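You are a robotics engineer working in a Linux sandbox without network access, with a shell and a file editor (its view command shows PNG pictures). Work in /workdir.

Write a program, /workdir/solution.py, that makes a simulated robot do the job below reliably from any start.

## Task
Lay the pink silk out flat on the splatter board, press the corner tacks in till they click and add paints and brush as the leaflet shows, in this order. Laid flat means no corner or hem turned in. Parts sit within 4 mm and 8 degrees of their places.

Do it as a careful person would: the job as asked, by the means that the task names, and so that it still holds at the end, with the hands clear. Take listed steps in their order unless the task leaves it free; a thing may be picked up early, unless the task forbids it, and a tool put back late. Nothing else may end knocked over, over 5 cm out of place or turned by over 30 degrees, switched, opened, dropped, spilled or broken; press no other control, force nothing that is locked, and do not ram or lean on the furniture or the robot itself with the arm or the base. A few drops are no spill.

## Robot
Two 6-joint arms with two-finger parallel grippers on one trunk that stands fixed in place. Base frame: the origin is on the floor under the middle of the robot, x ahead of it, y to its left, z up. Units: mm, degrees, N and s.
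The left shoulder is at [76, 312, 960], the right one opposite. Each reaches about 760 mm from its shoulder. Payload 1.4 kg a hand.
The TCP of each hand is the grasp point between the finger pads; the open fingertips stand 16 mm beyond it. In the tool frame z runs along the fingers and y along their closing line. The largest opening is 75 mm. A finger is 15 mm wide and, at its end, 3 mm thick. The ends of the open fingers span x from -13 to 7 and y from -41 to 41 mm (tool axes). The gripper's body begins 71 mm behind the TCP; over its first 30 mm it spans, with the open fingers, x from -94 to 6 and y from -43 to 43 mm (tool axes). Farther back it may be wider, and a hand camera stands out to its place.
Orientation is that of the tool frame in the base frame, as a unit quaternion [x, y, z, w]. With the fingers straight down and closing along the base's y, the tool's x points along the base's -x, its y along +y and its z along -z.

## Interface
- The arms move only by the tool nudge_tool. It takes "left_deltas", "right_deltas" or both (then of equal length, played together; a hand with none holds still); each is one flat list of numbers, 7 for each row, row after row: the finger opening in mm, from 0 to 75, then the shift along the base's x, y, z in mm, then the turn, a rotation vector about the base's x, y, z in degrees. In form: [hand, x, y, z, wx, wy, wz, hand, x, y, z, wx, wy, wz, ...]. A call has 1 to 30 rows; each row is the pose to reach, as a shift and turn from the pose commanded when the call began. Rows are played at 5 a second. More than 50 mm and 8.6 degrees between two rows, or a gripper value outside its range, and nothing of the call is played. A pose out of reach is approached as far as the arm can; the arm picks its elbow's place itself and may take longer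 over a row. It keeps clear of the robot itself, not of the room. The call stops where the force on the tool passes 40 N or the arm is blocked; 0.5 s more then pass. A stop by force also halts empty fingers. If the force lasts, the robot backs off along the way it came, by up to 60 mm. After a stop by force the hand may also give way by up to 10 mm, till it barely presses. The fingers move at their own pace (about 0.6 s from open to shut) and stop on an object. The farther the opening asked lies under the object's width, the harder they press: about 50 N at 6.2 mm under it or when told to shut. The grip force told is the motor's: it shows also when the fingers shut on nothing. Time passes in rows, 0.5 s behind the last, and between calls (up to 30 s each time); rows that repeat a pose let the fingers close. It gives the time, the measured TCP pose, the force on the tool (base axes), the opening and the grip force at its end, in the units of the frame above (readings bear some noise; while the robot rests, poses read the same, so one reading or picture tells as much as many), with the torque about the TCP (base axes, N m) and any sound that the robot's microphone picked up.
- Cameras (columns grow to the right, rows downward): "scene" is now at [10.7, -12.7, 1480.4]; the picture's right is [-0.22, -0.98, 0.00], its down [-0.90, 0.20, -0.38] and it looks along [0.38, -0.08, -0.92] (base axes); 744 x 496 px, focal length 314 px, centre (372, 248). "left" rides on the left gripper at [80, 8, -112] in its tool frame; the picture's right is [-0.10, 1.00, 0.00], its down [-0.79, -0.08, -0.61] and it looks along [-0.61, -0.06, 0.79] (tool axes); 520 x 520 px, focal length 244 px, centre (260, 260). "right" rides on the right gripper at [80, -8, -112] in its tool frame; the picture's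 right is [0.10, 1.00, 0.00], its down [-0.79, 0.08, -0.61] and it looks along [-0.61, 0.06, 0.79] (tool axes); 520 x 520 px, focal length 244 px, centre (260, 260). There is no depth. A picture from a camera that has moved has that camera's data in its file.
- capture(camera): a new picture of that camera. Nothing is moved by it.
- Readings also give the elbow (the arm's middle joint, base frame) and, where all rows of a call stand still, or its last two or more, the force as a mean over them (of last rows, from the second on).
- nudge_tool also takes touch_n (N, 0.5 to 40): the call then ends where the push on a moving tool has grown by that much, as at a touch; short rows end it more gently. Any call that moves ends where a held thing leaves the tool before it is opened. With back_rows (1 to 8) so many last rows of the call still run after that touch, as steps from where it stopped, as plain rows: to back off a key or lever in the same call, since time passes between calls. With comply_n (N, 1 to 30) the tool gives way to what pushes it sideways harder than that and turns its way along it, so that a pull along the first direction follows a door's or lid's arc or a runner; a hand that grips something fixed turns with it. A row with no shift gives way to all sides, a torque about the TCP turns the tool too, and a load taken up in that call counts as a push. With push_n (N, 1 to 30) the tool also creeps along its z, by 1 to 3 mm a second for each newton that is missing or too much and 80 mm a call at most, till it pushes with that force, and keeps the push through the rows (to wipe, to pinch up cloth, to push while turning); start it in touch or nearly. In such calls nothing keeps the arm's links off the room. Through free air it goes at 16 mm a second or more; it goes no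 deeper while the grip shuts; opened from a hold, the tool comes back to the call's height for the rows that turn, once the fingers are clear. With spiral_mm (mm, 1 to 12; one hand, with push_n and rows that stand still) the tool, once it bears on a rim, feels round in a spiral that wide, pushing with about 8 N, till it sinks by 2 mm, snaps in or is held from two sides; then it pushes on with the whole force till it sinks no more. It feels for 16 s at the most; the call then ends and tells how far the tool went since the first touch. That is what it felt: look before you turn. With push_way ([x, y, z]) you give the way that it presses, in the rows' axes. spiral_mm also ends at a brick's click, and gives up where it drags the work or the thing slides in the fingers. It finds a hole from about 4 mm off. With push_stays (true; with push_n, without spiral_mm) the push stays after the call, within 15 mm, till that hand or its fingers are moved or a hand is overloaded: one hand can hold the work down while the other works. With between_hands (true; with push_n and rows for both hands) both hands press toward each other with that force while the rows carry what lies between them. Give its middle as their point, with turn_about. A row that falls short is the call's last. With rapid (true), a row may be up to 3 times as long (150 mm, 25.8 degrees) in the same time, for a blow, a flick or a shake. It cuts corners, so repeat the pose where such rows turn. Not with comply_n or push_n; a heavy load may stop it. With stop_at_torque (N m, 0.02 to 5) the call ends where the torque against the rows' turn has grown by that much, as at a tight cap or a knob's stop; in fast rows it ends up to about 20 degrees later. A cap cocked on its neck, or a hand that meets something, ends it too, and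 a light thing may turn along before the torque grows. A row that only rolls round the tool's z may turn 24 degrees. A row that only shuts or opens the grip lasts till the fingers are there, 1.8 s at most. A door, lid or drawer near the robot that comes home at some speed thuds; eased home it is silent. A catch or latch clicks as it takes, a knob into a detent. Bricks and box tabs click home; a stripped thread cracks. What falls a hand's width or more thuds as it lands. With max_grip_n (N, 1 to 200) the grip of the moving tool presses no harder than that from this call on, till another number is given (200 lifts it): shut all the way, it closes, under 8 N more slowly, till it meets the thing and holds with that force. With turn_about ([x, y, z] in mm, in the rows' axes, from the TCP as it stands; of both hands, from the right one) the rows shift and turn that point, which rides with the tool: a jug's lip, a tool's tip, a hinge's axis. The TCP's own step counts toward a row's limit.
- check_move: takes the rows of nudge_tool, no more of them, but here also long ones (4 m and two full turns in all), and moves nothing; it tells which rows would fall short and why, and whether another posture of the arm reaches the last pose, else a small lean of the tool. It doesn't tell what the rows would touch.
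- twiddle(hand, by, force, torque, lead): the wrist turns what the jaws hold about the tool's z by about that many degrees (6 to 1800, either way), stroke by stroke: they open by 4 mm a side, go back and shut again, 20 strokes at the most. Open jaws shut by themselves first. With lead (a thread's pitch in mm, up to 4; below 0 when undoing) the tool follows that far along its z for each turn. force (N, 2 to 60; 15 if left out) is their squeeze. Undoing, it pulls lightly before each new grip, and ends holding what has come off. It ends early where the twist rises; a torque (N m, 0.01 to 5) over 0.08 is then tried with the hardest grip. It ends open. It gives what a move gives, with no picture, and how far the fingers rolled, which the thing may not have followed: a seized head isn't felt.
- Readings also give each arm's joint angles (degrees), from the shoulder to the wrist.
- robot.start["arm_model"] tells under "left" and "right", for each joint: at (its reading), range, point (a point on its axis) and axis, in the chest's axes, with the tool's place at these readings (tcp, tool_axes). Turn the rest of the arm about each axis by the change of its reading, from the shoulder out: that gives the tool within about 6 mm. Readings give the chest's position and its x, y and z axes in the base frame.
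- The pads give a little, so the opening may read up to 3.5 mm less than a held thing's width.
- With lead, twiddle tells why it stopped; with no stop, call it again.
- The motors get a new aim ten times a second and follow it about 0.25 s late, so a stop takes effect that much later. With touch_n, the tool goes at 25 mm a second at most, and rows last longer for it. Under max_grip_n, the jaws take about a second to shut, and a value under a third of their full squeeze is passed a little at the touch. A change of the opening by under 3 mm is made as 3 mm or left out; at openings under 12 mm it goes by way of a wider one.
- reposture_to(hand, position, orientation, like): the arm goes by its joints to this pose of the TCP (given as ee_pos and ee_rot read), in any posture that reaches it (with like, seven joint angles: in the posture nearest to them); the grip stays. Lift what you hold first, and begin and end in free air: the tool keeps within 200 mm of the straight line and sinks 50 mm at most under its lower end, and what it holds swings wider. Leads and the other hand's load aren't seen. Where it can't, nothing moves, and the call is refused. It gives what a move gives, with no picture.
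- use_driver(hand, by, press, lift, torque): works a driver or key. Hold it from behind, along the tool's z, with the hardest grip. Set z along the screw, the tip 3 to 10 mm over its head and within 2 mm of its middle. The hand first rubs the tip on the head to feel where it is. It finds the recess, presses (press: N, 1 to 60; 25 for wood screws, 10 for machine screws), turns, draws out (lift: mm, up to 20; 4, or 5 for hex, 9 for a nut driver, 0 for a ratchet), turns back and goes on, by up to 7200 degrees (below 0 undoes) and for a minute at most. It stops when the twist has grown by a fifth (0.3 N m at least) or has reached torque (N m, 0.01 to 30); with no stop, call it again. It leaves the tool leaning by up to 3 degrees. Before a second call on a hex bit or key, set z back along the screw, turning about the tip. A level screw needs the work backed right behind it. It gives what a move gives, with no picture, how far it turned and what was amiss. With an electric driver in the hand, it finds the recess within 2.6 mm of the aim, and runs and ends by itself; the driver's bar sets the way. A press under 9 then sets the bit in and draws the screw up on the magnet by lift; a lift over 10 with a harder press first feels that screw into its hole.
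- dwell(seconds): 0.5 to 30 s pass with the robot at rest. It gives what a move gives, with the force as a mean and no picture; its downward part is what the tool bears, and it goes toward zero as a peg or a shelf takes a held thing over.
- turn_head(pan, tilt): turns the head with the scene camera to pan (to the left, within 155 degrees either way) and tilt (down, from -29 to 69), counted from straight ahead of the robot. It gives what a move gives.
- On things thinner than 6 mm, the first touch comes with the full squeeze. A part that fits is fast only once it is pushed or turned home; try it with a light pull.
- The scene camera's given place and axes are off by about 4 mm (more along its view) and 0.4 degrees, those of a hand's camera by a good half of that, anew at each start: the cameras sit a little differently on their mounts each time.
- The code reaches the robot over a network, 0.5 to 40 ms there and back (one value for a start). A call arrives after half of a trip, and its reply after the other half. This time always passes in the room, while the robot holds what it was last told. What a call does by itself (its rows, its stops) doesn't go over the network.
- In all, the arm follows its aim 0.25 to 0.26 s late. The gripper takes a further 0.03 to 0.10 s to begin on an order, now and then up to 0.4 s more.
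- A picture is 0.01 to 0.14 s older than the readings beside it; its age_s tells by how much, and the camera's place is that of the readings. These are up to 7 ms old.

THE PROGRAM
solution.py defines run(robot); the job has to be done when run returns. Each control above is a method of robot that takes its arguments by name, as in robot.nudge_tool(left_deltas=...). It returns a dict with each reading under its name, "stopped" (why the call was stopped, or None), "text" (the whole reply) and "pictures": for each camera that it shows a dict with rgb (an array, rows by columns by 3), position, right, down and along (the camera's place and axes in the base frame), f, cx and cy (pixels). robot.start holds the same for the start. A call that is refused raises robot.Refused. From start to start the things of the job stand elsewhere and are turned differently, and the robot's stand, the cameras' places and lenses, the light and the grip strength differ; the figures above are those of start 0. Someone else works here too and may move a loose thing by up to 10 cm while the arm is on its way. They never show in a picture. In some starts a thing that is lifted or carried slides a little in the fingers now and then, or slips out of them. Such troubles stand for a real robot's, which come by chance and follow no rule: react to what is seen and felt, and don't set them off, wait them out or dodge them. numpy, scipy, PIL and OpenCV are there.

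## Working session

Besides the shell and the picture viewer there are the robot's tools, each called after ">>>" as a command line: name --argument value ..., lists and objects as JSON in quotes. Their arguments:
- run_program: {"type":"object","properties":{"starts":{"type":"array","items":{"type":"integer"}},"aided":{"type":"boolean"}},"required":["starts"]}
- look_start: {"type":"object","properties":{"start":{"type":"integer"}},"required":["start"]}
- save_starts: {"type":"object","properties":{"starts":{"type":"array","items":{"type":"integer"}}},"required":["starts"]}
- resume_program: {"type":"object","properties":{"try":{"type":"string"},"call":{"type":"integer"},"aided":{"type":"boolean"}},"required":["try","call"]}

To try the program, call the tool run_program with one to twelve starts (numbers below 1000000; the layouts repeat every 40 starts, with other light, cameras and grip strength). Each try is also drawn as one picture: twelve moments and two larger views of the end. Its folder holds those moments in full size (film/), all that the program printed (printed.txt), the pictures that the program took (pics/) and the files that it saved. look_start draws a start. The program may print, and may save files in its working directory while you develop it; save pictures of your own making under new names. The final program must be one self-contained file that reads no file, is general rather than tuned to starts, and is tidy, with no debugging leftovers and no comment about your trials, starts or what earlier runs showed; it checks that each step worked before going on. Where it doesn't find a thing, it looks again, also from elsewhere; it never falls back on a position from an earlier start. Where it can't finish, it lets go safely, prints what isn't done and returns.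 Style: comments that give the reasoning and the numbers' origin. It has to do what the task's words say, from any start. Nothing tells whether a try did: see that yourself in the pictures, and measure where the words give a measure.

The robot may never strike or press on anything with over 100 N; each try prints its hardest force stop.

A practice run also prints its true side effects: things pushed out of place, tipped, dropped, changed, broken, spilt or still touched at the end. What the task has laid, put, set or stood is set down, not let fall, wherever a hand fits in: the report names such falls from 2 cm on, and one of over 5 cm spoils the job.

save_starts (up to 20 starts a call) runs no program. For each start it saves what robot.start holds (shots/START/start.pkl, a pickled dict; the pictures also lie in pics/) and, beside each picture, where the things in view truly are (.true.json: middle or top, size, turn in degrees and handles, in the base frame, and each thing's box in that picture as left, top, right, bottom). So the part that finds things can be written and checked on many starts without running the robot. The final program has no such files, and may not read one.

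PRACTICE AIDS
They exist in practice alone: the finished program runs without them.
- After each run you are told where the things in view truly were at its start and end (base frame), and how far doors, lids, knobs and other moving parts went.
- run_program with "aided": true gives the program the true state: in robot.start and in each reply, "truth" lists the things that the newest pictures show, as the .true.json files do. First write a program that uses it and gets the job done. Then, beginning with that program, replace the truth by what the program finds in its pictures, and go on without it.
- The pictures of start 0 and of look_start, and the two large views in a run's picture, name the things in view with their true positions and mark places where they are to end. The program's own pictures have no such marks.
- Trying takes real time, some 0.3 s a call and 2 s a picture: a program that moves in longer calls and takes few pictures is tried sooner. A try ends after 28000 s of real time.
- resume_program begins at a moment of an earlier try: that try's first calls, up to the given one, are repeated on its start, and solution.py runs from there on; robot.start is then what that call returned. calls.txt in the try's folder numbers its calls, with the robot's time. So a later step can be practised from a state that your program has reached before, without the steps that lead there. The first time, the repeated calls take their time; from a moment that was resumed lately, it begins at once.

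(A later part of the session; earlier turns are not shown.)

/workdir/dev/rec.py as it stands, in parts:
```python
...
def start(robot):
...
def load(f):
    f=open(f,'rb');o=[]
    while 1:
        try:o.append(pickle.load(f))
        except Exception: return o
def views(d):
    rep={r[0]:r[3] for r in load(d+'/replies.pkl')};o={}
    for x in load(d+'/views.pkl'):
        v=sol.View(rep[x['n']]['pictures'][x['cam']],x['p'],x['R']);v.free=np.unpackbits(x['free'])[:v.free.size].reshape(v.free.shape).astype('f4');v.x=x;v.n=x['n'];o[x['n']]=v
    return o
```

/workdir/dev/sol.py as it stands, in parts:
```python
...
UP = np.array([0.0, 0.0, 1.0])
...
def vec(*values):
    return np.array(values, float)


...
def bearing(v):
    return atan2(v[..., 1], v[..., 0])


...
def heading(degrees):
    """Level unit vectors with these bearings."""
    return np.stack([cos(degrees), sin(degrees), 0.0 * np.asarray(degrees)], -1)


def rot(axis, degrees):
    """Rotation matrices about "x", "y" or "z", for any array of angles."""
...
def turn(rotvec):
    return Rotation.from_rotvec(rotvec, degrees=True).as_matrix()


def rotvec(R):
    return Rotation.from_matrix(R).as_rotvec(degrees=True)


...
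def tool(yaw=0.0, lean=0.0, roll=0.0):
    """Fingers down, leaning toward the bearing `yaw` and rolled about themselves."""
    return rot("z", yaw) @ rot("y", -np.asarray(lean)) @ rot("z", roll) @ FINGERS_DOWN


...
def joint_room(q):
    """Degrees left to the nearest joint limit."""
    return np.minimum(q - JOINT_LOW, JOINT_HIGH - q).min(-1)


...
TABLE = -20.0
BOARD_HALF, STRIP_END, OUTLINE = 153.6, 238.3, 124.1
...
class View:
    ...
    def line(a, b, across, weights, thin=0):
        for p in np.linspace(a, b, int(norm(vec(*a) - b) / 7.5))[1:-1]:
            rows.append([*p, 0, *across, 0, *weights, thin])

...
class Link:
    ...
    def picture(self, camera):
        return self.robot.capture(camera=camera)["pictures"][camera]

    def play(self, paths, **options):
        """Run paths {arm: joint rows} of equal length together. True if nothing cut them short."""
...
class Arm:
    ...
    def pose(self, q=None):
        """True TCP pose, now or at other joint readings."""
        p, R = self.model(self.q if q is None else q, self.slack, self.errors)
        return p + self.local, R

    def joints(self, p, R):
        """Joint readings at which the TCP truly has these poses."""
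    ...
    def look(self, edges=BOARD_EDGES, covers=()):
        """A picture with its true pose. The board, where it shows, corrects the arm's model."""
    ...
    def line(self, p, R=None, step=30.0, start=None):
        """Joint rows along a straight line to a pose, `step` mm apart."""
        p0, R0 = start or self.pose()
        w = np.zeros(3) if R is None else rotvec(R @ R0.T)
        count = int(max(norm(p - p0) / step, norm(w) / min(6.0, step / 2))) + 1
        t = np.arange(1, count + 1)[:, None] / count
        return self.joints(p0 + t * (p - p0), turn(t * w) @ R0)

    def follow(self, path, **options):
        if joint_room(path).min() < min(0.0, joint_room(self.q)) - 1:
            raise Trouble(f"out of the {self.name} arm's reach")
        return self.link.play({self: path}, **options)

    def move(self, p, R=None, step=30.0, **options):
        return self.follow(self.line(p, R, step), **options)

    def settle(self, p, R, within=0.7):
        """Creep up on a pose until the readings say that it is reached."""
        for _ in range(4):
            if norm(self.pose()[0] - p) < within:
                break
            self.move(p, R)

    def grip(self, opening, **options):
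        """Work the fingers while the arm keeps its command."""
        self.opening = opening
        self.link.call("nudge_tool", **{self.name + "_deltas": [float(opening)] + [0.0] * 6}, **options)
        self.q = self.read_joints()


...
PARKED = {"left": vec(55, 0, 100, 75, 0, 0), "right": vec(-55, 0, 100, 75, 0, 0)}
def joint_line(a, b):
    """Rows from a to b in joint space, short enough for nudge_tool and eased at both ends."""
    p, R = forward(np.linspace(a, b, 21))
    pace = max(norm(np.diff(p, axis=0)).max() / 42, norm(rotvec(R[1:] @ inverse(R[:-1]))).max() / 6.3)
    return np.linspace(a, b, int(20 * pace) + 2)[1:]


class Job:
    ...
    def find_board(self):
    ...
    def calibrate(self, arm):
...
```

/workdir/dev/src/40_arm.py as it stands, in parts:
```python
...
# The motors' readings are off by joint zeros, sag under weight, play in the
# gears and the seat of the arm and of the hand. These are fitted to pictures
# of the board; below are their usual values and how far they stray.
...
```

View /workdir/v/a.png

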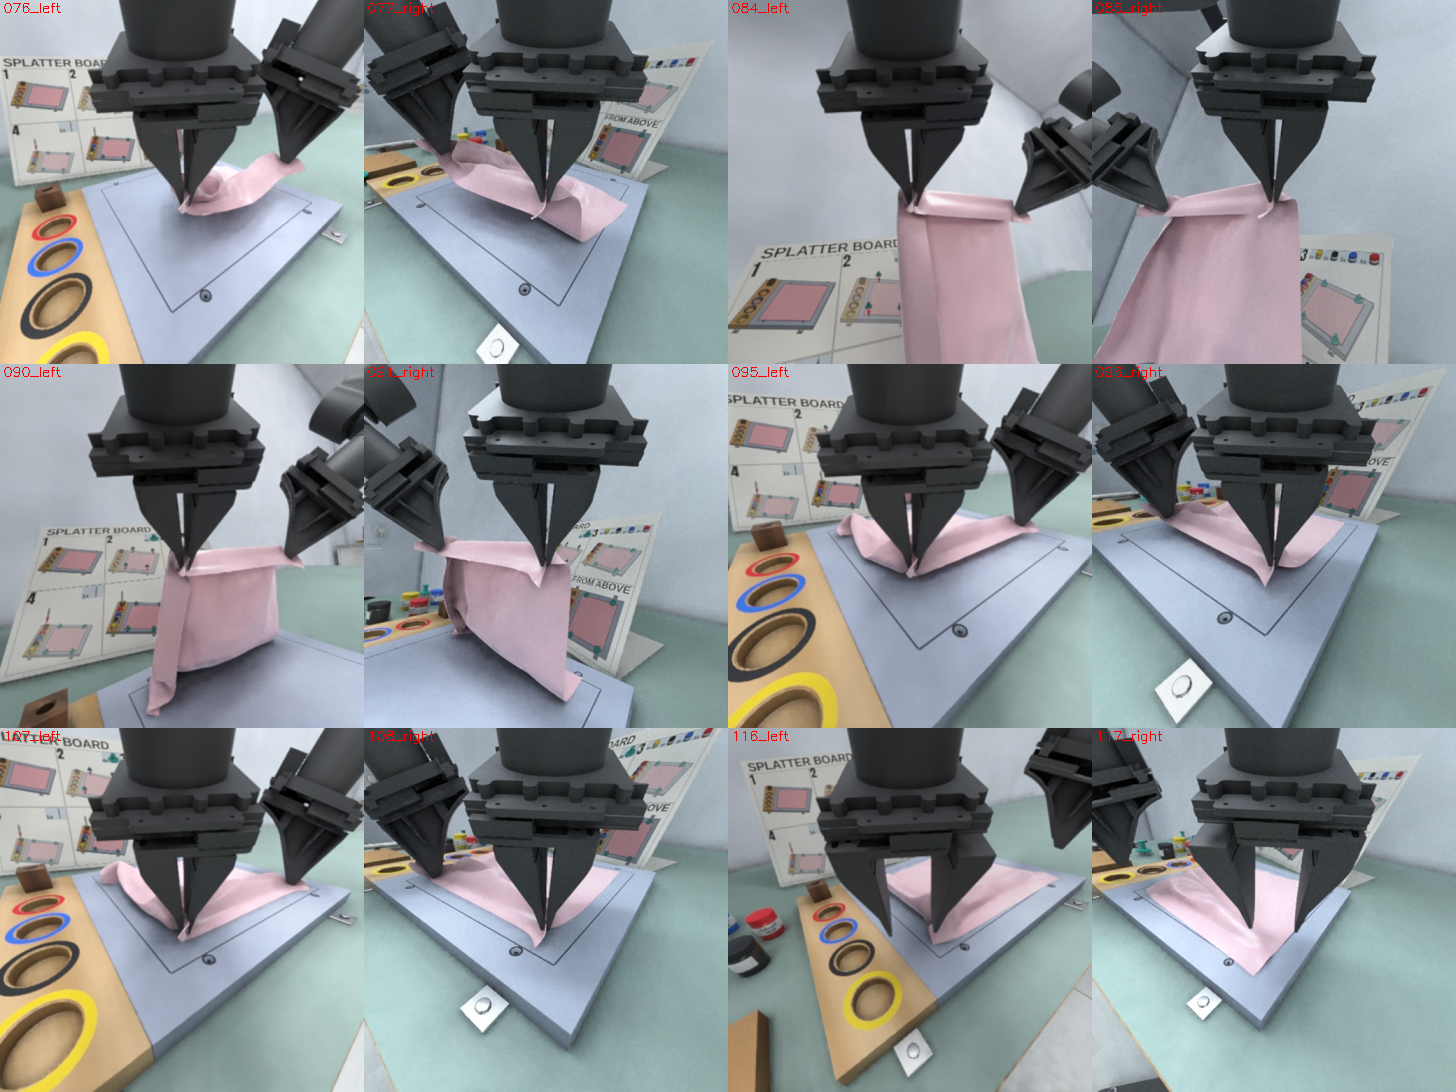

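View /workdir/v/b.png

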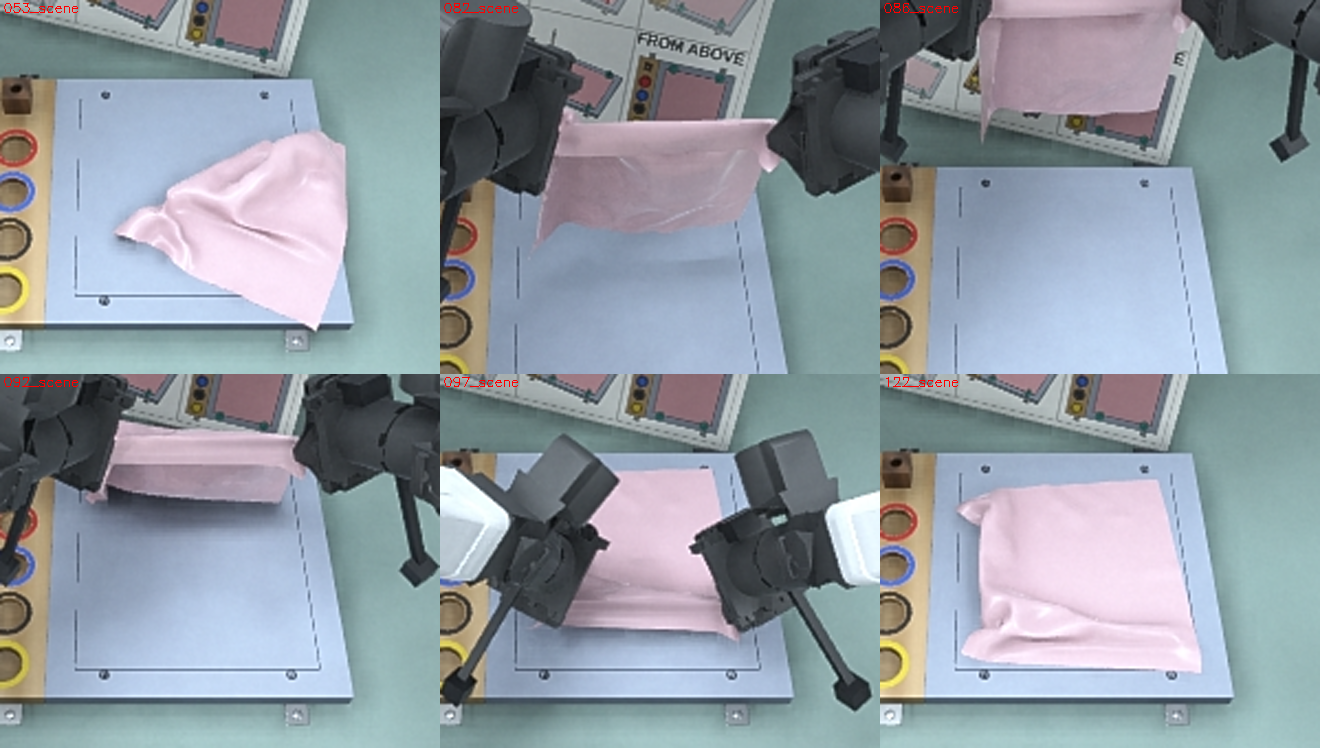

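```bash
cd /workdir && head -12 runs/010_start1/calls.txt | cut -c1-150; tail -3 runs/010_start1/calls.txt | cut -c1-150
cat > dev/exp_lay2.py <<'E'
import sys,os; sys.path.insert(0,'/workdir/dev')
import rec,sol
from sol import *
def run(robot):
    robot=rec.start(robot);log=sol.log;log(os.getcwd(),[k for k in robot.start if not k.startswith(('left','right'))])
    silk=lambda:[t for t in robot.truth if t['name']=='pink silk'][0]
    B=np.array(silk()['centre'])+[37,301,3]
    j=Job(robot);j.find_board()
    for a in (j.left,j.right):
        j.calibrate(a)
        if a is j.left:a.follow(joint_line(a.q,PARKED[a.name]))
    L,Rt=j.left,j.right
    def show(t,*arms):
        for a in arms:a.look()
        j.link.picture('scene');s=silk();log(t,[(a.pose()[0]+a.pose()[1]@TIP,a.width,a.force) for a in arms],(np.array(s['own_corners'])-B).astype(int).tolist(),s['lies_open'],s['top_z']-760)
    TIP=vec(3,0,16)
    def pinch(a,c,yaw,lean):
        R=tool(yaw,lean);c=c-R@vec(4,0,16)
        a.opening=42
        a.follow(joint_line(a.q,a.joints(c+UP*70,R)))
        a.move(c+UP*15,R);a.settle(c+UP*15,R)
        a.touching=True
        a.move(c-UP*4,R,step=7);log(a.pose()[0]-c,a.force)
        a.grip(0)
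        a.move(c+UP*20,R,step=15);a.touching=False;log(a.width)
    c=np.array(silk()['own_corners'][3])-B
    c=c+heading(-85)*32;c[2]=TABLE
    pinch(Rt,c,-70,0)
    Rt.move(vec(-50,-150,50),tool(-70),step=20)
    Rt.move(vec(0,-50,40),tool(-70,5),step=20)
    Rt.move(vec(-40,70,20),tool(-65,5),step=20);Rt.grip(45);Rt.move(vec(-40,70,70))
    Rt.follow(joint_line(Rt.q,PARKED['right']));show('dragged')
    C=np.array(silk()['own_corners'])-B;h=bearing(C[2]-C[3])
    for a,c,yaw in((L,C[3],h),(Rt,C[2],h+180)):
        c=c+heading(yaw)*16+heading(h+90)*29;c[2]=0 if abs(c[:2]).max()<BOARD_HALF+15 else TABLE
        pinch(a,c,yaw,20 if a is L else 10)
    def both(x,z,lean,half=102,step=20,y=0):
        T={L:(vec(x,y+half,z),rot('y',-lean)@tool(-90,20)),Rt:(vec(x,y-half,z),rot('y',-lean)@tool(90,20))}
        T={a:(p-R@TIP,R) for a,(p,R) in T.items()}
        n=max(len(a.line(*T[a],step=step)) for a in T);t=np.arange(1,n+1)[:,None]/n;P={}
        for a,(p,R) in T.items():
            p0,R0=a.pose();P[a]=a.joints(p0+t*(p-p0),turn(t*rotvec(R@R0.T))@R0)
            if joint_room(P[a]).min()<0:log('reach',a.name,P[a][-1])
        j.link.play(P)
    show('pinched',L,Rt)
    both(-70,80,0,95)
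    both(-10,225,40,102);show('hang',L,Rt)
    both(150,225,70);show('far',L,Rt)
    both(145,190,66);both(110,160,60);both(50,110,45);show('mid',L,Rt)
    both(-10,50,25);both(-50,10,10);show('low')
    both(-75,5,5,103);show('low',L,Rt)
    both(-75,5,5,101)
    L.grip(42);Rt.grip(42);show('open')
    both(-75,50,5,101);show('off',L,Rt)
    L.follow(joint_line(L.q,PARKED['left']))
    a=Rt
    def slide(c,d,yaw,opening,press,dyaw=0,lean=10):
        R=tool(yaw,lean);c=vec(*c,0);a.opening=opening;o=R@vec(4,0,16)
        a.move(c-o+UP*30,R);a.move(c-o+UP*10,R);a.settle(c-o+UP*10,R);a.touching=True
        a.move(c-o-UP*press,R,step=7);p0=a.pose()[0];f=a.force
        R=tool(yaw+dyaw,lean);o=R@vec(4,0,16)
        a.move(c-o-UP*press+vec(*d,0),R,step=4);p1=a.pose()[0];log('slide',c,d,dyaw,p1-p0,p1[2]+o[2],f,a.force)
        a.move(p1+UP*30);a.touching=False;show('slid',a)
    slide((0,0),(0,12),0,75,1)
    slide((0,0),(12,0),0,75,1)
    slide((0,0),(0,-12),0,75,3)
    slide((0,0),(-12,0),0,75,3)
    slide((0,0),(0,0),0,75,2,6)
    slide((0,0),(0,0),0,75,2,-6)
    slide((-95,-95),(-10,-10),30,0,1)
    slide((-95,95),(-10,10),0,0,1)
    slide((95,-95),(10,-10),0,0,1,lean=20)
    slide((95,95),(10,10),30,0,1,lean=33)
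    a.follow(joint_line(a.q,PARKED[a.name]))
    show('end')
E
cp dev/exp_lay2.py solution.py
python3 - <<'E'
import json
for s in range(40):
    t=json.load(open(f'/workdir/shots/{s}/pics/000_scene.true.json'))['things']
    b=[x for x in t if x['name']=='splatter board'];k=[x for x in t if x['name']=='pink silk']
    print(s,b[0]['top'][:2] if b else [k[0]['centre'][0]+37,k[0]['centre'][1]+301],end='; ')
E
```

```text
1 2.4 s nudge_tool
2 6.1 s nudge_tool
3 7.2 s turn_head
4 7.2 s capture
5 12.0 s nudge_tool
6 12.0 s capture
7 13.3 s nudge_tool
8 13.3 s capture
9 15.3 s nudge_tool
10 15.3 s capture
11 17.0 s nudge_tool
12 17.1 s capture
105 108.2 s nudge_tool
106 111.5 s nudge_tool
107 111.5 s capture
0 [500.0, -140.0]; 1 [450.0, -90.0]; 2 [400.0, 10.0]; 3 [500.0, -40.0]; 4 [500.0, -40.0]; 5 [450.0, -190.0]; 6 [450.0, -40.0]; 7 [450.0, -190.0]; 8 [400.0, -40.0]; 9 [400.0, -40.0]; 10 [450.0, -40.0]; 11 [500.0, -140.0]; 12 [500.0, -140.0]; 13 [450.0, -90.0]; 14 [500.0, -40.0]; 15 [400.0, -40.0]; 16 [400.0, -90.0]; 17 [400.0, -40.0]; 18 [450.0, -90.0]; 19 [400.0, -40.0]; 20 [500.0, -40.0]; 21 [450.0, -90.0]; 22 [450.0, -40.0]; 23 [500.0, -40.0]; 24 [450.0, -90.0]; 25 [500.0, 10.0]; 26 [350.0, -40.0]; 27 [400.0, -90.0]; 28 [450.0, 10.0]; 29 [350.0, -140.0]; 30 [450.0, -190.0]; 31 [400.0, -90.0]; 32 [450.0, -190.0]; 33 [400.0, -90.0]; 34 [400.0, -40.0]; 35 [350.0, -40.0]; 36 [450.0, -190.0]; 37 [350.0, 10.0]; 38 [500.0, -140.0]; 39 [450.0, -90.0]; 
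```

>>> run_program --starts '[1,41,81]' --aided true

```text
start 1: the program ran to its end; ended at 197 s after 196 calls; force stops 0; side effects: none; picture: runs/011_start1/film.png
truly, at the start (base frame, mm): pink silk middle [413.0, -391.0, 757.0], its own corners [[439.0, -329.0, 740.0], [452.0, -459.0, 740.0], [343.0, -491.0, 740.0], [347.0, -278.0, 742.0]], 43% lying open; splatter board top [450.0, -90.0, 760.0], turned -90.0 degrees; red paint pot middle [544.0, 197.0, 760.0], turned -78.0 degrees; blue paint pot middle [614.0, 269.0, 760.0], turned -70.0 degrees; black paint pot middle [479.0, 217.0, 760.0], turned -177.0 degrees; yellow paint pot middle [549.0, 267.0, 760.0], turned -92.0 degrees; white splatter brush middle [426.0, 385.0, 754.0], turned -94.0 degrees; silk tack middle [621.0, 368.0, 759.0], turned -79.0 degrees; silk tack middle [451.0, 283.0, 759.0], turned 42.0 degrees; silk tack middle [288.0, 192.0, 764.0], turned 179.0 degrees; silk tack middle [289.0, 370.0, 759.0], turned -43.0 degrees; brush rest middle [420.0, 386.0, 747.0], turned -94.0 degrees; tack block middle [331.0, 252.0, 749.0], turned -87.0 degrees
truly, at the end (base frame, mm): pink silk middle [457.0, -91.0, 763.0], its own corners [[556.0, 29.0, 760.0], [574.0, -215.0, 760.0], [327.0, -203.0, 761.0], [385.0, 32.0, 767.0]], 85% lying open; splatter board top [450.0, -90.0, 760.0], turned -90.0 degrees; red paint pot middle [544.0, 197.0, 760.0], turned -78.0 degrees; blue paint pot middle [614.0, 269.0, 760.0], turned -70.0 degrees; black paint pot middle [479.0, 217.0, 760.0], turned -177.0 degrees; yellow paint pot middle [549.0, 267.0, 760.0], turned -92.0 degrees; white splatter brush middle [426.0, 385.0, 754.0], turned -94.0 degrees;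 silk tack middle [621.0, 368.0, 759.0], turned -79.0 degrees; silk tack middle [451.0, 283.0, 759.0], turned 42.0 degrees; silk tack middle [288.0, 192.0, 764.0], turned 179.0 degrees; silk tack middle [289.0, 370.0, 759.0], turned -43.0 degrees; brush rest middle [420.0, 386.0, 747.0], turned -94.0 degrees; tack block middle [331.0, 252.0, 749.0], turned -87.0 degrees

start 41: the program ran to its end; ended at 194 s after 200 calls; force stops 0; side effects: none; picture: runs/011_start41/film.png
truly, at the start (base frame, mm): pink silk middle [413.0, -391.0, 757.0], its own corners [[439.0, -329.0, 740.0], [452.0, -458.0, 740.0], [343.0, -490.0, 740.0], [347.0, -278.0, 742.0]], 43% lying open; splatter board top [450.0, -90.0, 760.0], turned -90.0 degrees; red paint pot middle [544.0, 197.0, 760.0], turned -78.0 degrees; blue paint pot middle [614.0, 269.0, 760.0], turned -70.0 degrees; black paint pot middle [479.0, 217.0, 760.0], turned -177.0 degrees; yellow paint pot middle [549.0, 267.0, 760.0], turned -92.0 degrees; white splatter brush middle [426.0, 385.0, 754.0], turned -94.0 degrees; silk tack middle [621.0, 368.0, 759.0], turned -78.0 degrees; silk tack middle [451.0, 283.0, 759.0], turned 42.0 degrees; silk tack middle [288.0, 192.0, 764.0], turned 179.0 degrees; silk tack middle [289.0, 370.0, 759.0], turned -43.0 degrees; brush rest middle [420.0, 386.0, 747.0], turned -94.0 degrees; tack block middle [331.0, 252.0, 749.0], turned -87.0 degrees
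truly, at the end (base frame, mm): pink silk middle [488.0, -170.0, 770.0], its own corners [[492.0, -194.0, 760.0], [497.0, -243.0, 795.0], [326.0, -179.0, 760.0], [522.0, -150.0, 760.0]], 46% lying open; splatter board top [450.0, -90.0, 760.0], turned -90.0 degrees; red paint pot middle [544.0, 197.0, 760.0], turned -78.0 degrees; blue paint pot middle [614.0, 269.0, 760.0], turned -70.0 degrees; black paint pot middle [479.0, 217.0, 760.0], turned -177.0 degrees; yellow paint pot middle [549.0, 267.0, 760.0], turned -92.0 degrees; white splatter brush middle [426.0, 385.0, 754.0], turned -94.0 degrees; silk tack middle [621.0, 368.0, 759.0], turned -78.0 degrees; silk tack middle [451.0, 283.0, 759.0], turned 42.0 degrees; silk tack middle [288.0, 192.0, 764.0], turned 179.0 degrees; silk tack middle [289.0, 370.0, 759.0], turned -43.0 degrees; brush rest middle [420.0, 386.0, 747.0], turned -94.0 degrees; tack block middle [331.0, 252.0, 749.0], turned -87.0 degrees

start 81: the program ran to its end; ended at 200 s after 200 calls; force stops 0; side effects: none; picture: runs/011_start81/film.png
truly, at the start (base frame, mm): pink silk middle [413.0, -391.0, 757.0], its own corners [[439.0, -329.0, 740.0], [452.0, -459.0, 740.0], [343.0, -491.0, 740.0], [347.0, -278.0, 742.0]], 43% lying open; splatter board top [450.0, -90.0, 760.0], turned -90.0 degrees; red paint pot middle [544.0, 197.0, 760.0], turned -78.0 degrees; blue paint pot middle [614.0, 269.0, 760.0], turned -70.0 degrees; black paint pot middle [479.0, 217.0, 760.0], turned -177.0 degrees; yellow paint pot middle [549.0, 267.0, 760.0], turned -92.0 degrees; white splatter brush middle [426.0, 385.0, 754.0], turned -94.0 degrees; silk tack middle [621.0, 368.0, 759.0], turned -79.0 degrees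; silk tack middle [451.0, 283.0, 759.0], turned 42.0 degrees; silk tack middle [288.0, 192.0, 764.0], turned 179.0 degrees; silk tack middle [289.0, 370.0, 759.0], turned -43.0 degrees; brush rest middle [420.0, 386.0, 747.0], turned -94.0 degrees; tack block middle [331.0, 252.0, 749.0], turned -87.0 degrees
truly, at the end (base frame, mm): pink silk middle [481.0, -161.0, 767.0], its own corners [[537.0, -155.0, 760.0], [526.0, -276.0, 740.0], [316.0, -178.0, 765.0], [556.0, -177.0, 762.0]], 51% lying open; splatter board top [450.0, -90.0, 760.0], turned -90.0 degrees; red paint pot middle [544.0, 197.0, 760.0], turned -78.0 degrees; blue paint pot middle [614.0, 269.0, 760.0], turned -70.0 degrees; black paint pot middle [479.0, 217.0, 760.0], turned -177.0 degrees; yellow paint pot middle [549.0, 267.0, 760.0], turned -92.0 degrees; white splatter brush middle [426.0, 385.0, 754.0], turned -94.0 degrees; silk tack middle [621.0, 368.0, 759.0], turned -79.0 degrees; silk tack middle [451.0, 283.0, 759.0], turned 42.0 degrees; silk tack middle [288.0, 192.0, 764.0], turned 179.0 degrees; silk tack middle [289.0, 370.0, 759.0], turned -43.0 degrees; brush rest middle [420.0, 386.0, 747.0], turned -94.0 degrees; tack block middle [331.0, 252.0, 749.0], turned -87.0 degrees
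```

```bash
cd /workdir; dev/o 011_start1 200; dev/o 011_start41 200 | head -14;  dev/o 011_start81 200 | head -14; cat > dev/pic.py <<'E'
#!/usr/bin/env python3
"""pic.py out run cols scale n[:x0,y0,x1,y1] ... : pictures by call number (hand ones turned upright); n may be a-b; 'S:crop' sets the scene crop; 'only=cam'"""
import sys,cv2,numpy as np,glob
sys.path.insert(0,'/workdir/dev');import rec
out,run,cols,sc=sys.argv[1],sys.argv[2],int(sys.argv[3]),float(sys.argv[4])
def load(run):return {r[0]:r[3]['pictures'] for r in rec.load(glob.glob(f'/workdir/runs/{run}')[0]+'/replies.pkl') if r[1]=='capture'}
P=load(run);ims=[];S=(290,140,550,400);only=None
for a in sys.argv[5:]:
    if a.startswith('run='):P=load(a[4:]);continue
    if a.startswith('only='):only=a[5:];continue
    n,*c=a.split(':');c=tuple(map(int,c[0].split(','))) if c else None
    if n=='S':S=c;continue
    ns=[int(n)] if '-' not in n else range(int(n.split('-')[0]),int(n.split('-')[1])+1)
    for n in ns:
        if n not in P:continue
        (cam,p),=P[n].items();im=np.asarray(p['rgb'])[...,::-1];k=sc
        if only and cam not in only:continue
        if cam=='scene':cc=c or S;k=sc*(1 if c else 520/(S[2]-S[0]))
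        else:im=im[::-1,::-1];cc=c
        if cc:im=im[cc[1]:cc[3],cc[0]:cc[2]]
        im=cv2.resize(im,None,fx=k,fy=k,interpolation=cv2.INTER_CUBIC if k>1 else cv2.INTER_AREA)
        cv2.putText(im,f'{n}{cam[0]}',(3,12),0,.45,(0,0,255),1);ims.append(im)
h=max(i.shape[0] for i in ims);w=max(i.shape[1] for i in ims)
m=np.zeros(((len(ims)+cols-1)//cols*h,cols*w,3),np.uint8)
for k,i in enumerate(ims): m[k//cols*h:k//cols*h+i.shape[0],k%cols*w:k%cols*w+i.shape[1]]=i
cv2.imwrite('/workdir/v/'+out+'.png',m)
E
chmod +x dev/pic.py; dev/pic.py a 011_start1 5 0.6 60-100
```

```text
== 011_start1
[0 0s] /workdir/runs/011_start1 ['stopped', 'text', 't', 'chest position', 'chest axes', 'head pan, tilt', 'truth', 'pictures', 'arm_model']
[36 52s] [-1.3 -0.2 1.9] [-1.6 -0.1 6.6]
[38 55s] 1.7
[45 66s] dragged [] [[17, -126, 1], [71, -184, -20], [-156, -95, 0], [-43, 108, 9]] 0.61 40.0
[52 77s] [-0.5 0.6 2.2] [0.2 1.8 5.7]
[54 83s] 2.7
[61 92s] [0.4 0.2 1.6] [-0.9 -1.3 9. ]
[63 95s] 1.7
[66 95s] pinched [([-27.4, 80.4, 20.7]), 2.7, [1. , 1.2, -0.8])), ([-122.3, -92.1, 18.8]), 1.7, [-0.6, -0.3, 0. ]))] [[19, -115, 0], [44, -179, -20], [-140, -99, 19], [-20, 95, 28]] 0.56 37.0
[71 99s] hang [([-10.6, 101.7, 225.6]), 2.5, [1.6, -1.2, 1.5])), ([-10.8, -101.8, 226. ]), 1.7, [0.5, 0.7, 0.7]))] [[-43, 71, 40], [-3, -118, 37], [-15, -117, 215], [-13, 118, 225]] 0.15 239.0
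[75 101s] far [([148.4, 103.7, 222.3]), 2.5, [-1.6, 1. , 1.4])), ([146.8, -101.7, 222.5]), 1.7, [-2.8, -0.5, 0.1]))] [[135, 88, 38], [169, -116, 38], [146, -115, 212], [149, 120, 222]] 0.19 231.0
[81 105s] mid [([48.8, 103.1, 109.2]), 2.5, [1. , -0. , -0.6])), ([51.1, -101.8, 108.7]), 1.7, [0.7, 0.1, -1.1]))] [[135, 106, 7], [135, -109, 0], [47, -116, 97], [48, 119, 107]] 0.49 120.0
[84 107s] low [] [[118, 122, 0], [121, -101, 0], [-60, -116, 5], [-51, 119, 10]] 0.74 28.0
[88 108s] low [([-74.2, 102.2, 5.6]), 2.7, [1.7, -0.4, -0.8])), ([-75.9, -102.9, 4.9]), 1.7, [1.7, 0.4, -1.3]))] [[93, 122, 0], [112, -107, 0], [-81, -107, 3], [-77, 119, 8]] 0.76 28.0
[92 111s] open [] [[89, 123, 0], [121, -117, 0], [-105, -116, 1], [-69, 116, 11]] 0.8 27.0
[96 112s] off [([-72.9, 99.8, 50.2]), 41.4, [0.6, 0.2, -0.1])), ([-75.5, -101. , 49.9]), 41.6, [0.4, 0.5, -0.3]))] [[89, 123, 0], [122, -117, 0], [-113, -115, 1], [-69, 116, 11]] 0.8 27.0
[101 124s] slide [0. 0. 0.] (0, 12) 0 [0.4 11.5 -0. ] 1.11 [-0.1 -0.8 4.7] [-0.8 -1.2 1.3]
[104 125s] slid [([2. , 12.3, 33.3]), 74.7, [3.1, 1.2, -1.5]))] [[83, 128, 0], [122, -107, 0], [-117, -103, 0], [-67, 125, 11]] 0.78 30.0
[112 131s] slide [0. 0. 0.] (12, 0) 0 [9.9 -0.9 -0.4] 0.87 [2.1 0.6 5. ] [-3. -0.2 2.7]
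[115 132s] slid [([8.9, -1.4, 29.7]), 74.7, [0.1, -1.1, -1.7]))] [[86, 127, 0], [130, -108, 0], [-115, -102, 3], [-68, 129, 10]] 0.81 29.0
[121 138s] slide [0. 0. 0.] (0, -12) 0 [0.8 -10.8 0.1] 1.66 [-2.2 -1.4 3.3] [1. 1.1 0.5]
[124 138s] slid [([5.6, -8.3, 34.3]), 74.7, [1.7, 0.8, -1.1]))] [[94, 126, 0], [132, -114, 0], [-113, -110, 2], [-71, 124, 10]] 0.83 27.0
[131 144s] slide [0. 0. 0.] (-12, 0) 0 [-9.7 -0. 0.5] 2.01 [0.4 -0.2 4.5] [3.4 2. 1.2]
[134 145s] slid [([-6.3, 0.3, 32.6]), 74.7, [-0.1, -0.2, -1.8]))] [[98, 122, 0], [120, -120, 0], [-121, -106, 1], [-71, 124, 10]] 0.82 27.0
[142 152s] slide [0. 0. 0.] (0, 0) 6 [-0. -1.2 -0.5] 1.13 [-1.3 -0.5 2.8] [-1.5 -0.2 1.2]
[145 153s] slid [([2.5, 0.3, 32.1]), 74.7, [-0.5, -0.4, -1.4]))] [[98, 122, 0], [125, -120, 0], [-119, -108, 2], [-71, 124, 10]] 0.81 27.0
[149 157s] slide [0. 0. 0.] (0, 0) -6 [1.7 0. -0. ] 1.43 [0.5 0.5 4.4] [-1.1 -1.2 1.8]
[152 158s] slid [([3.4, -1.1, 31. ]), 74.7, [-1.1, -1. , -0.3]))] [[103, 122, 0], [123, -121, 0], [-121, -106, 2], [-68, 126, 10]] 0.81 27.0
[160 166s] slide [-95. -95. 0.] (-10, -10) 0 [-7. -7.6 0.3] 1.65 [-0.2 0.4 3.9] [1.8 0.7 -0.4]
[163 167s] slid [([-97.9, -100.4, 33. ]), 0.0, [-0. , -0.1, -1.6]))] [[101, 121, 0], [123, -122, 0], [-124, -112, 2], [-71, 121, 9]] 0.83 27.0
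[171 175s] slide [-95. 95. 0.] (-10, 10) 0 [-9.4 9.1 -1. ] 0.28 [-0.9 -0.2 1. ] [-0.2 -0.5 0.2]
[174 176s] slid [([-102. , 105. , 30.8]), 0.0, [-0.8, -1.5, -0.6]))] [[101, 121, 0], [123, -122, 0], [-124, -112, 2], [-65, 123, 7]] 0.83 27.0
[181 183s] slide [95. -95. 0.] (10, -10) 0 [9.4 -9.2 -2.8] 1.77 [0.2 -0.5 1.3] [-3.1 0.1 1.4]
[184 184s] slid [([108.4, -102.5, 30.5]), 0.0, [-0.4, 0.3, -1. ]))] [[103, 119, 0], [124, -125, 0], [-123, -113, 1], [-65, 122, 7]] 0.85 26.0
[191 192s] slide [95. 95. 0.] (10, 10) 0 [10.1 10.2 -2.6] 2.36 [0.4 0.1 0.9] [-2.7 -2.6 1.6]
[194 192s] slid [([105.6, 106. , 30.6]), 0.0, [-0.2, -0.4, -1.4]))] [[106, 119, 0], [124, -125, 0], [-123, -113, 1], [-65, 122, 7]] 0.85 25.0
[196 197s] end [] [[106, 119, 0], [124, -125, 0], [-123, -113, 1], [-65, 122, 7]] 0.85 25.0
== 011_start41
[0 0s] /workdir/runs/011_start41 ['stopped', 'text', 't', 'chest position', 'chest axes', 'head pan, tilt', 'truth', 'pictures', 'arm_model']
[36 52s] [-0.4 -0. 2.1] [-0.7 -0.1 7.1]
[38 54s] 1.8
[45 65s] dragged [] [[45, -115, 0], [76, -143, 27], [-150, -103, 0], [-33, 107, 0]] 0.58 43.0
[52 76s] [1.6 -0.6 3. ] [-0.3 -0.4 3.3]
[54 78s] 0.0
[58 85s] [0.1 -0.5 2.3] [-1. -0.2 8.4]
[60 88s] 1.8
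[63 88s] pinched [([-17.9, 81.4, 16.5]), 0.0, [-0.4, 0.1, -1.3])), ([-113.6, -100.7, 19.7]), 1.8, [-0.3, 0.4, -2.2]))] [[42, -116, 0], [49, -192, -20], [-121, -113, 18], [-37, 105, 1]] 0.63 38.0
[68 92s] hang [([-11. , 102.3, 227.2]), 0.0, [0.9, 0.1, -0.1])), ([-12.2, -102. , 225.8]), 1.8, [1.9, 1.5, -0.3]))] [[43, -115, 0], [41, -130, 46], [-10, -115, 223], [-44, -120, 28]] 0.19 239.0
[72 94s] far [([144.8, 101.1, 222.9]), 0.0, [-2. , 0.2, 1. ])), ([149.7, -100.8, 221.5]), 1.8, [-1.3, -0.4, 0.3]))] [[47, -98, 0], [211, -104, 43], [155, -114, 221], [115, -83, 15]] 0.15 229.0
[78 97s] mid [([48.7, 102.2, 110.4]), 0.0, [2.3, -1.2, -0.4])), ([49.1, -101.1, 108.8]), 1.8, [1.7, -0.3, -0.7]))] [[48, -98, 0], [179, -77, 6], [53, -115, 105], [109, -68, 1]] 0.23 120.0
[81 100s] low [] [[47, -98, 0], [90, -118, 46], [-51, -116, 7], [95, -63, 0]] 0.38 46.0
== 011_start81
[0 0s] /workdir/runs/011_start81 ['stopped', 'text', 't', 'chest position', 'chest axes', 'head pan, tilt', 'truth', 'pictures', 'arm_model']
[36 52s] [-0. -0.5 1.6] [-2. 0.3 6.7]
[38 54s] 1.7
[45 66s] dragged [] [[54, -112, 0], [83, -168, -3], [-138, -97, 0], [-31, 108, 9]] 0.59 29.0
[52 77s] [2.3 -0.6 2.1] [-1. 1.2 6.1]
[54 83s] 0.0
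[59 91s] [0.1 -0.3 1.4] [-1.4 0.7 8.9]
[61 94s] 1.9
[64 94s] pinched [([-15.6, 81.4, 12.6]), 0.0, [1.4, 0.2, -0.8])), ([-103. , -94.9, 22.4]), 1.9, [0.2, 0.7, -1.2]))] [[50, -110, 0], [69, -177, -15], [-111, -109, 31], [-36, 110, 1]] 0.62 38.0
[69 98s] hang [([-8.3, 103.9, 223.7]), 0.0, [2.7, -1.6, 0.9])), ([-10.6, -101. , 223.7]), 1.9, [1.1, 0.5, 0.7]))] [[52, -109, 0], [7, -130, 40], [-21, -119, 224], [-54, -125, 40]] 0.19 238.0
[73 100s] far [([148.2, 105. , 221.9]), 0.0, [-2.3, 1.6, 0. ])), ([149.5, -101. , 224.4]), 1.9, [-1.7, -0.2, 0.3]))] [[81, -64, 0], [217, -91, 48], [141, -113, 215], [105, -112, 29]] 0.13 231.0
[79 103s] mid [([48.7, 103. , 106.8]), 0.0, [1.1, -1.4, -1.2])), ([48. , -101.3, 110.8]), 1.9, [2. , 0.8, 0.1]))] [[81, -64, 0], [187, -78, -5], [38, -111, 98], [86, -81, 4]] 0.21 123.0
[82 106s] low [] [[80, -65, 0], [123, -73, 24], [-65, -115, 5], [82, -81, 3]] 0.29 50.0
```

View /workdir/v/a.png

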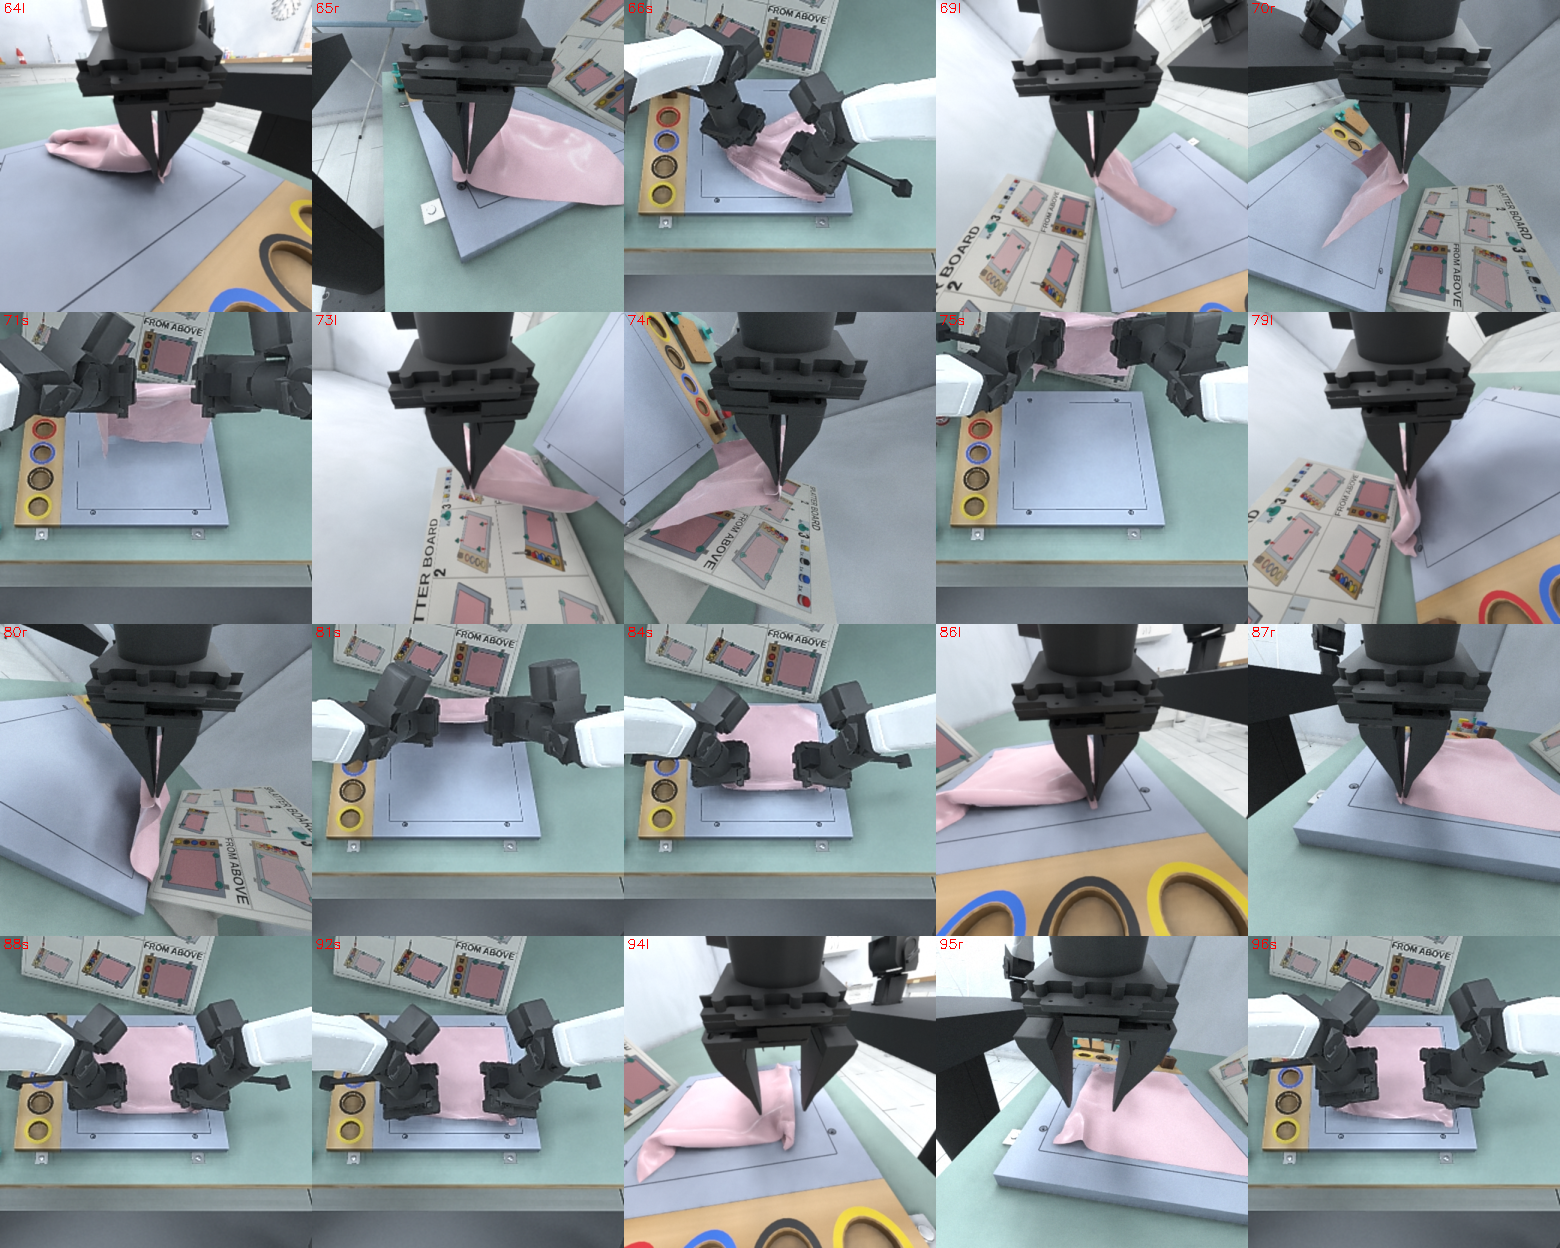

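```bash
cd /workdir && grep -n capture runs/009_start1/calls.txt | sed -n 12,20p; dev/pic.py a 011_start1 3 1 4:480,200,600,320 45 196 run=011_start41 45 run=011_start81 45 run=009_start1 29-36 ; python3 - <<'E'
import sys;sys.path.insert(0,'/workdir/dev')
import rec,cv2,numpy as np
V=rec.views('/workdir/runs/009_start1');print(list(V)[:20])
E
```

```text
37:37 49.0 s capture
40:40 50.6 s capture
44:44 53.4 s capture
50:50 60.5 s capture
53:53 66.7 s capture
57:57 69.7 s capture
64:64 76.7 s capture
67:67 78.3 s capture
71:71 81.1 s capture
[6, 8, 10, 12, 14, 16]
```

View /workdir/v/a.png

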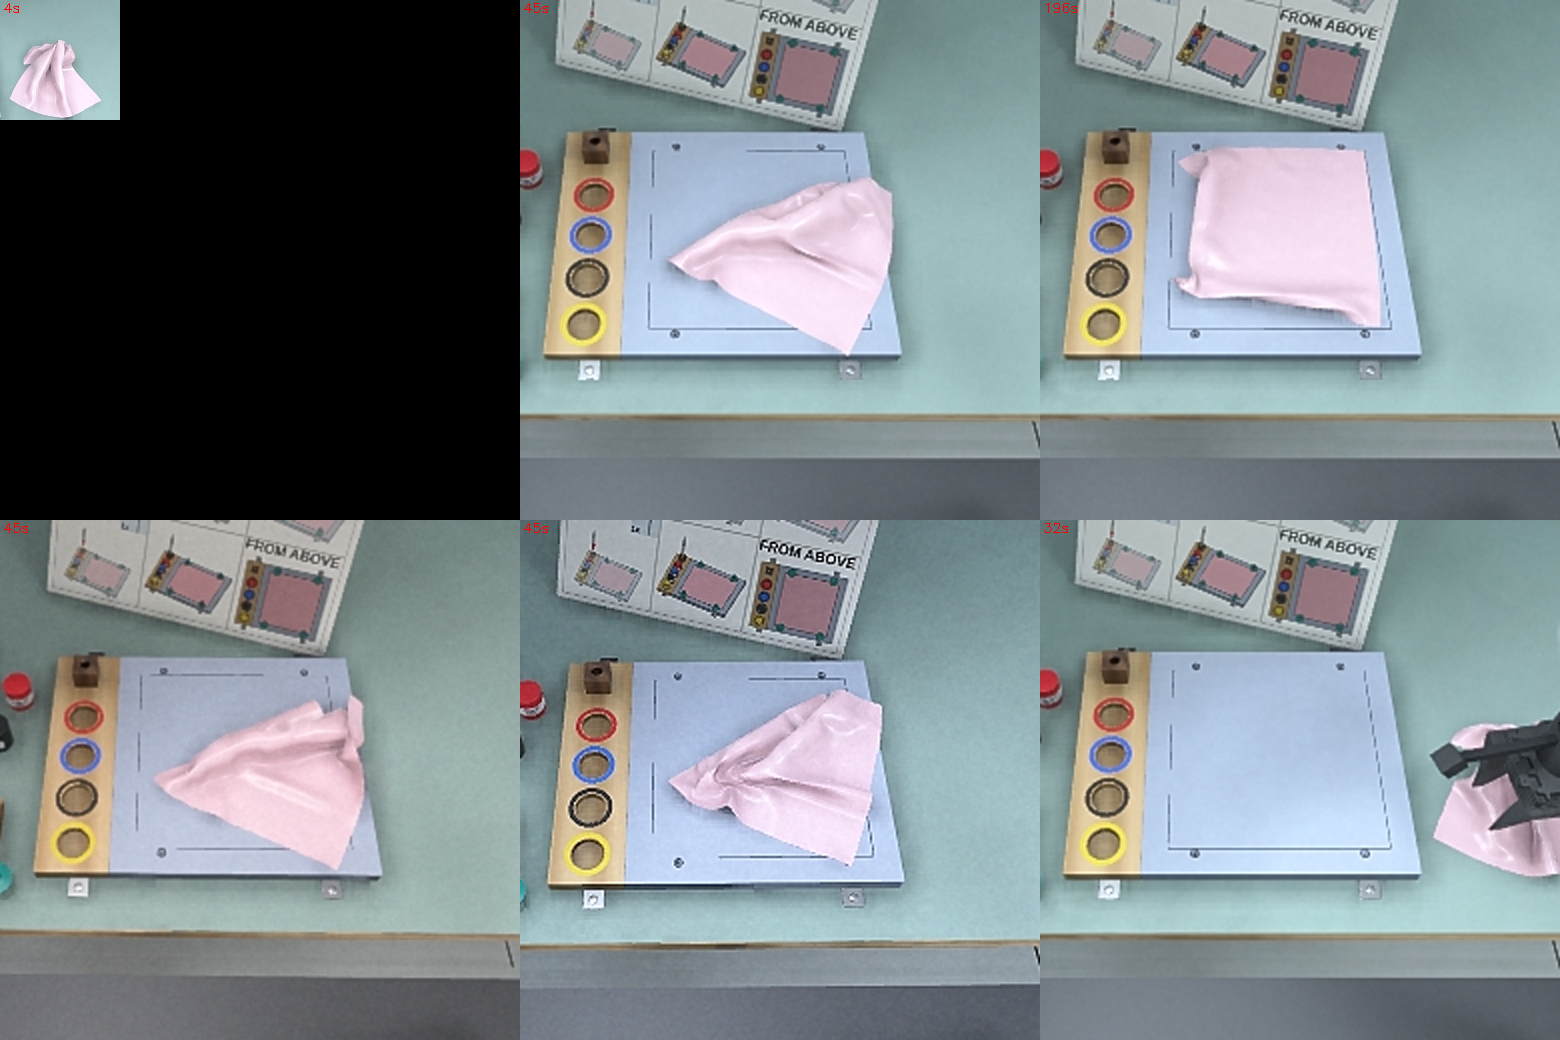

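```bash
cd /workdir; dev/pic.py a 011_start1 2 5 4:480,220,600,330 run=011_start81 4:470,220,590,330; dev/pic.py b 009_start1 3 1 19-31 only=right; python3 -c "
import cv2,numpy as np
a=cv2.imread('v/a.png');b=cv2.imread('v/b.png')[:520]
w=max(a.shape[1],b.shape[1]);m=np.zeros((a.shape[0]+b.shape[0],w,3),'u1');m[:a.shape[0],:a.shape[1]]=a;m[a.shape[0]:,:b.shape[1]]=b;cv2.imwrite('v/a.png',m)"
```

```text
(no output)
```

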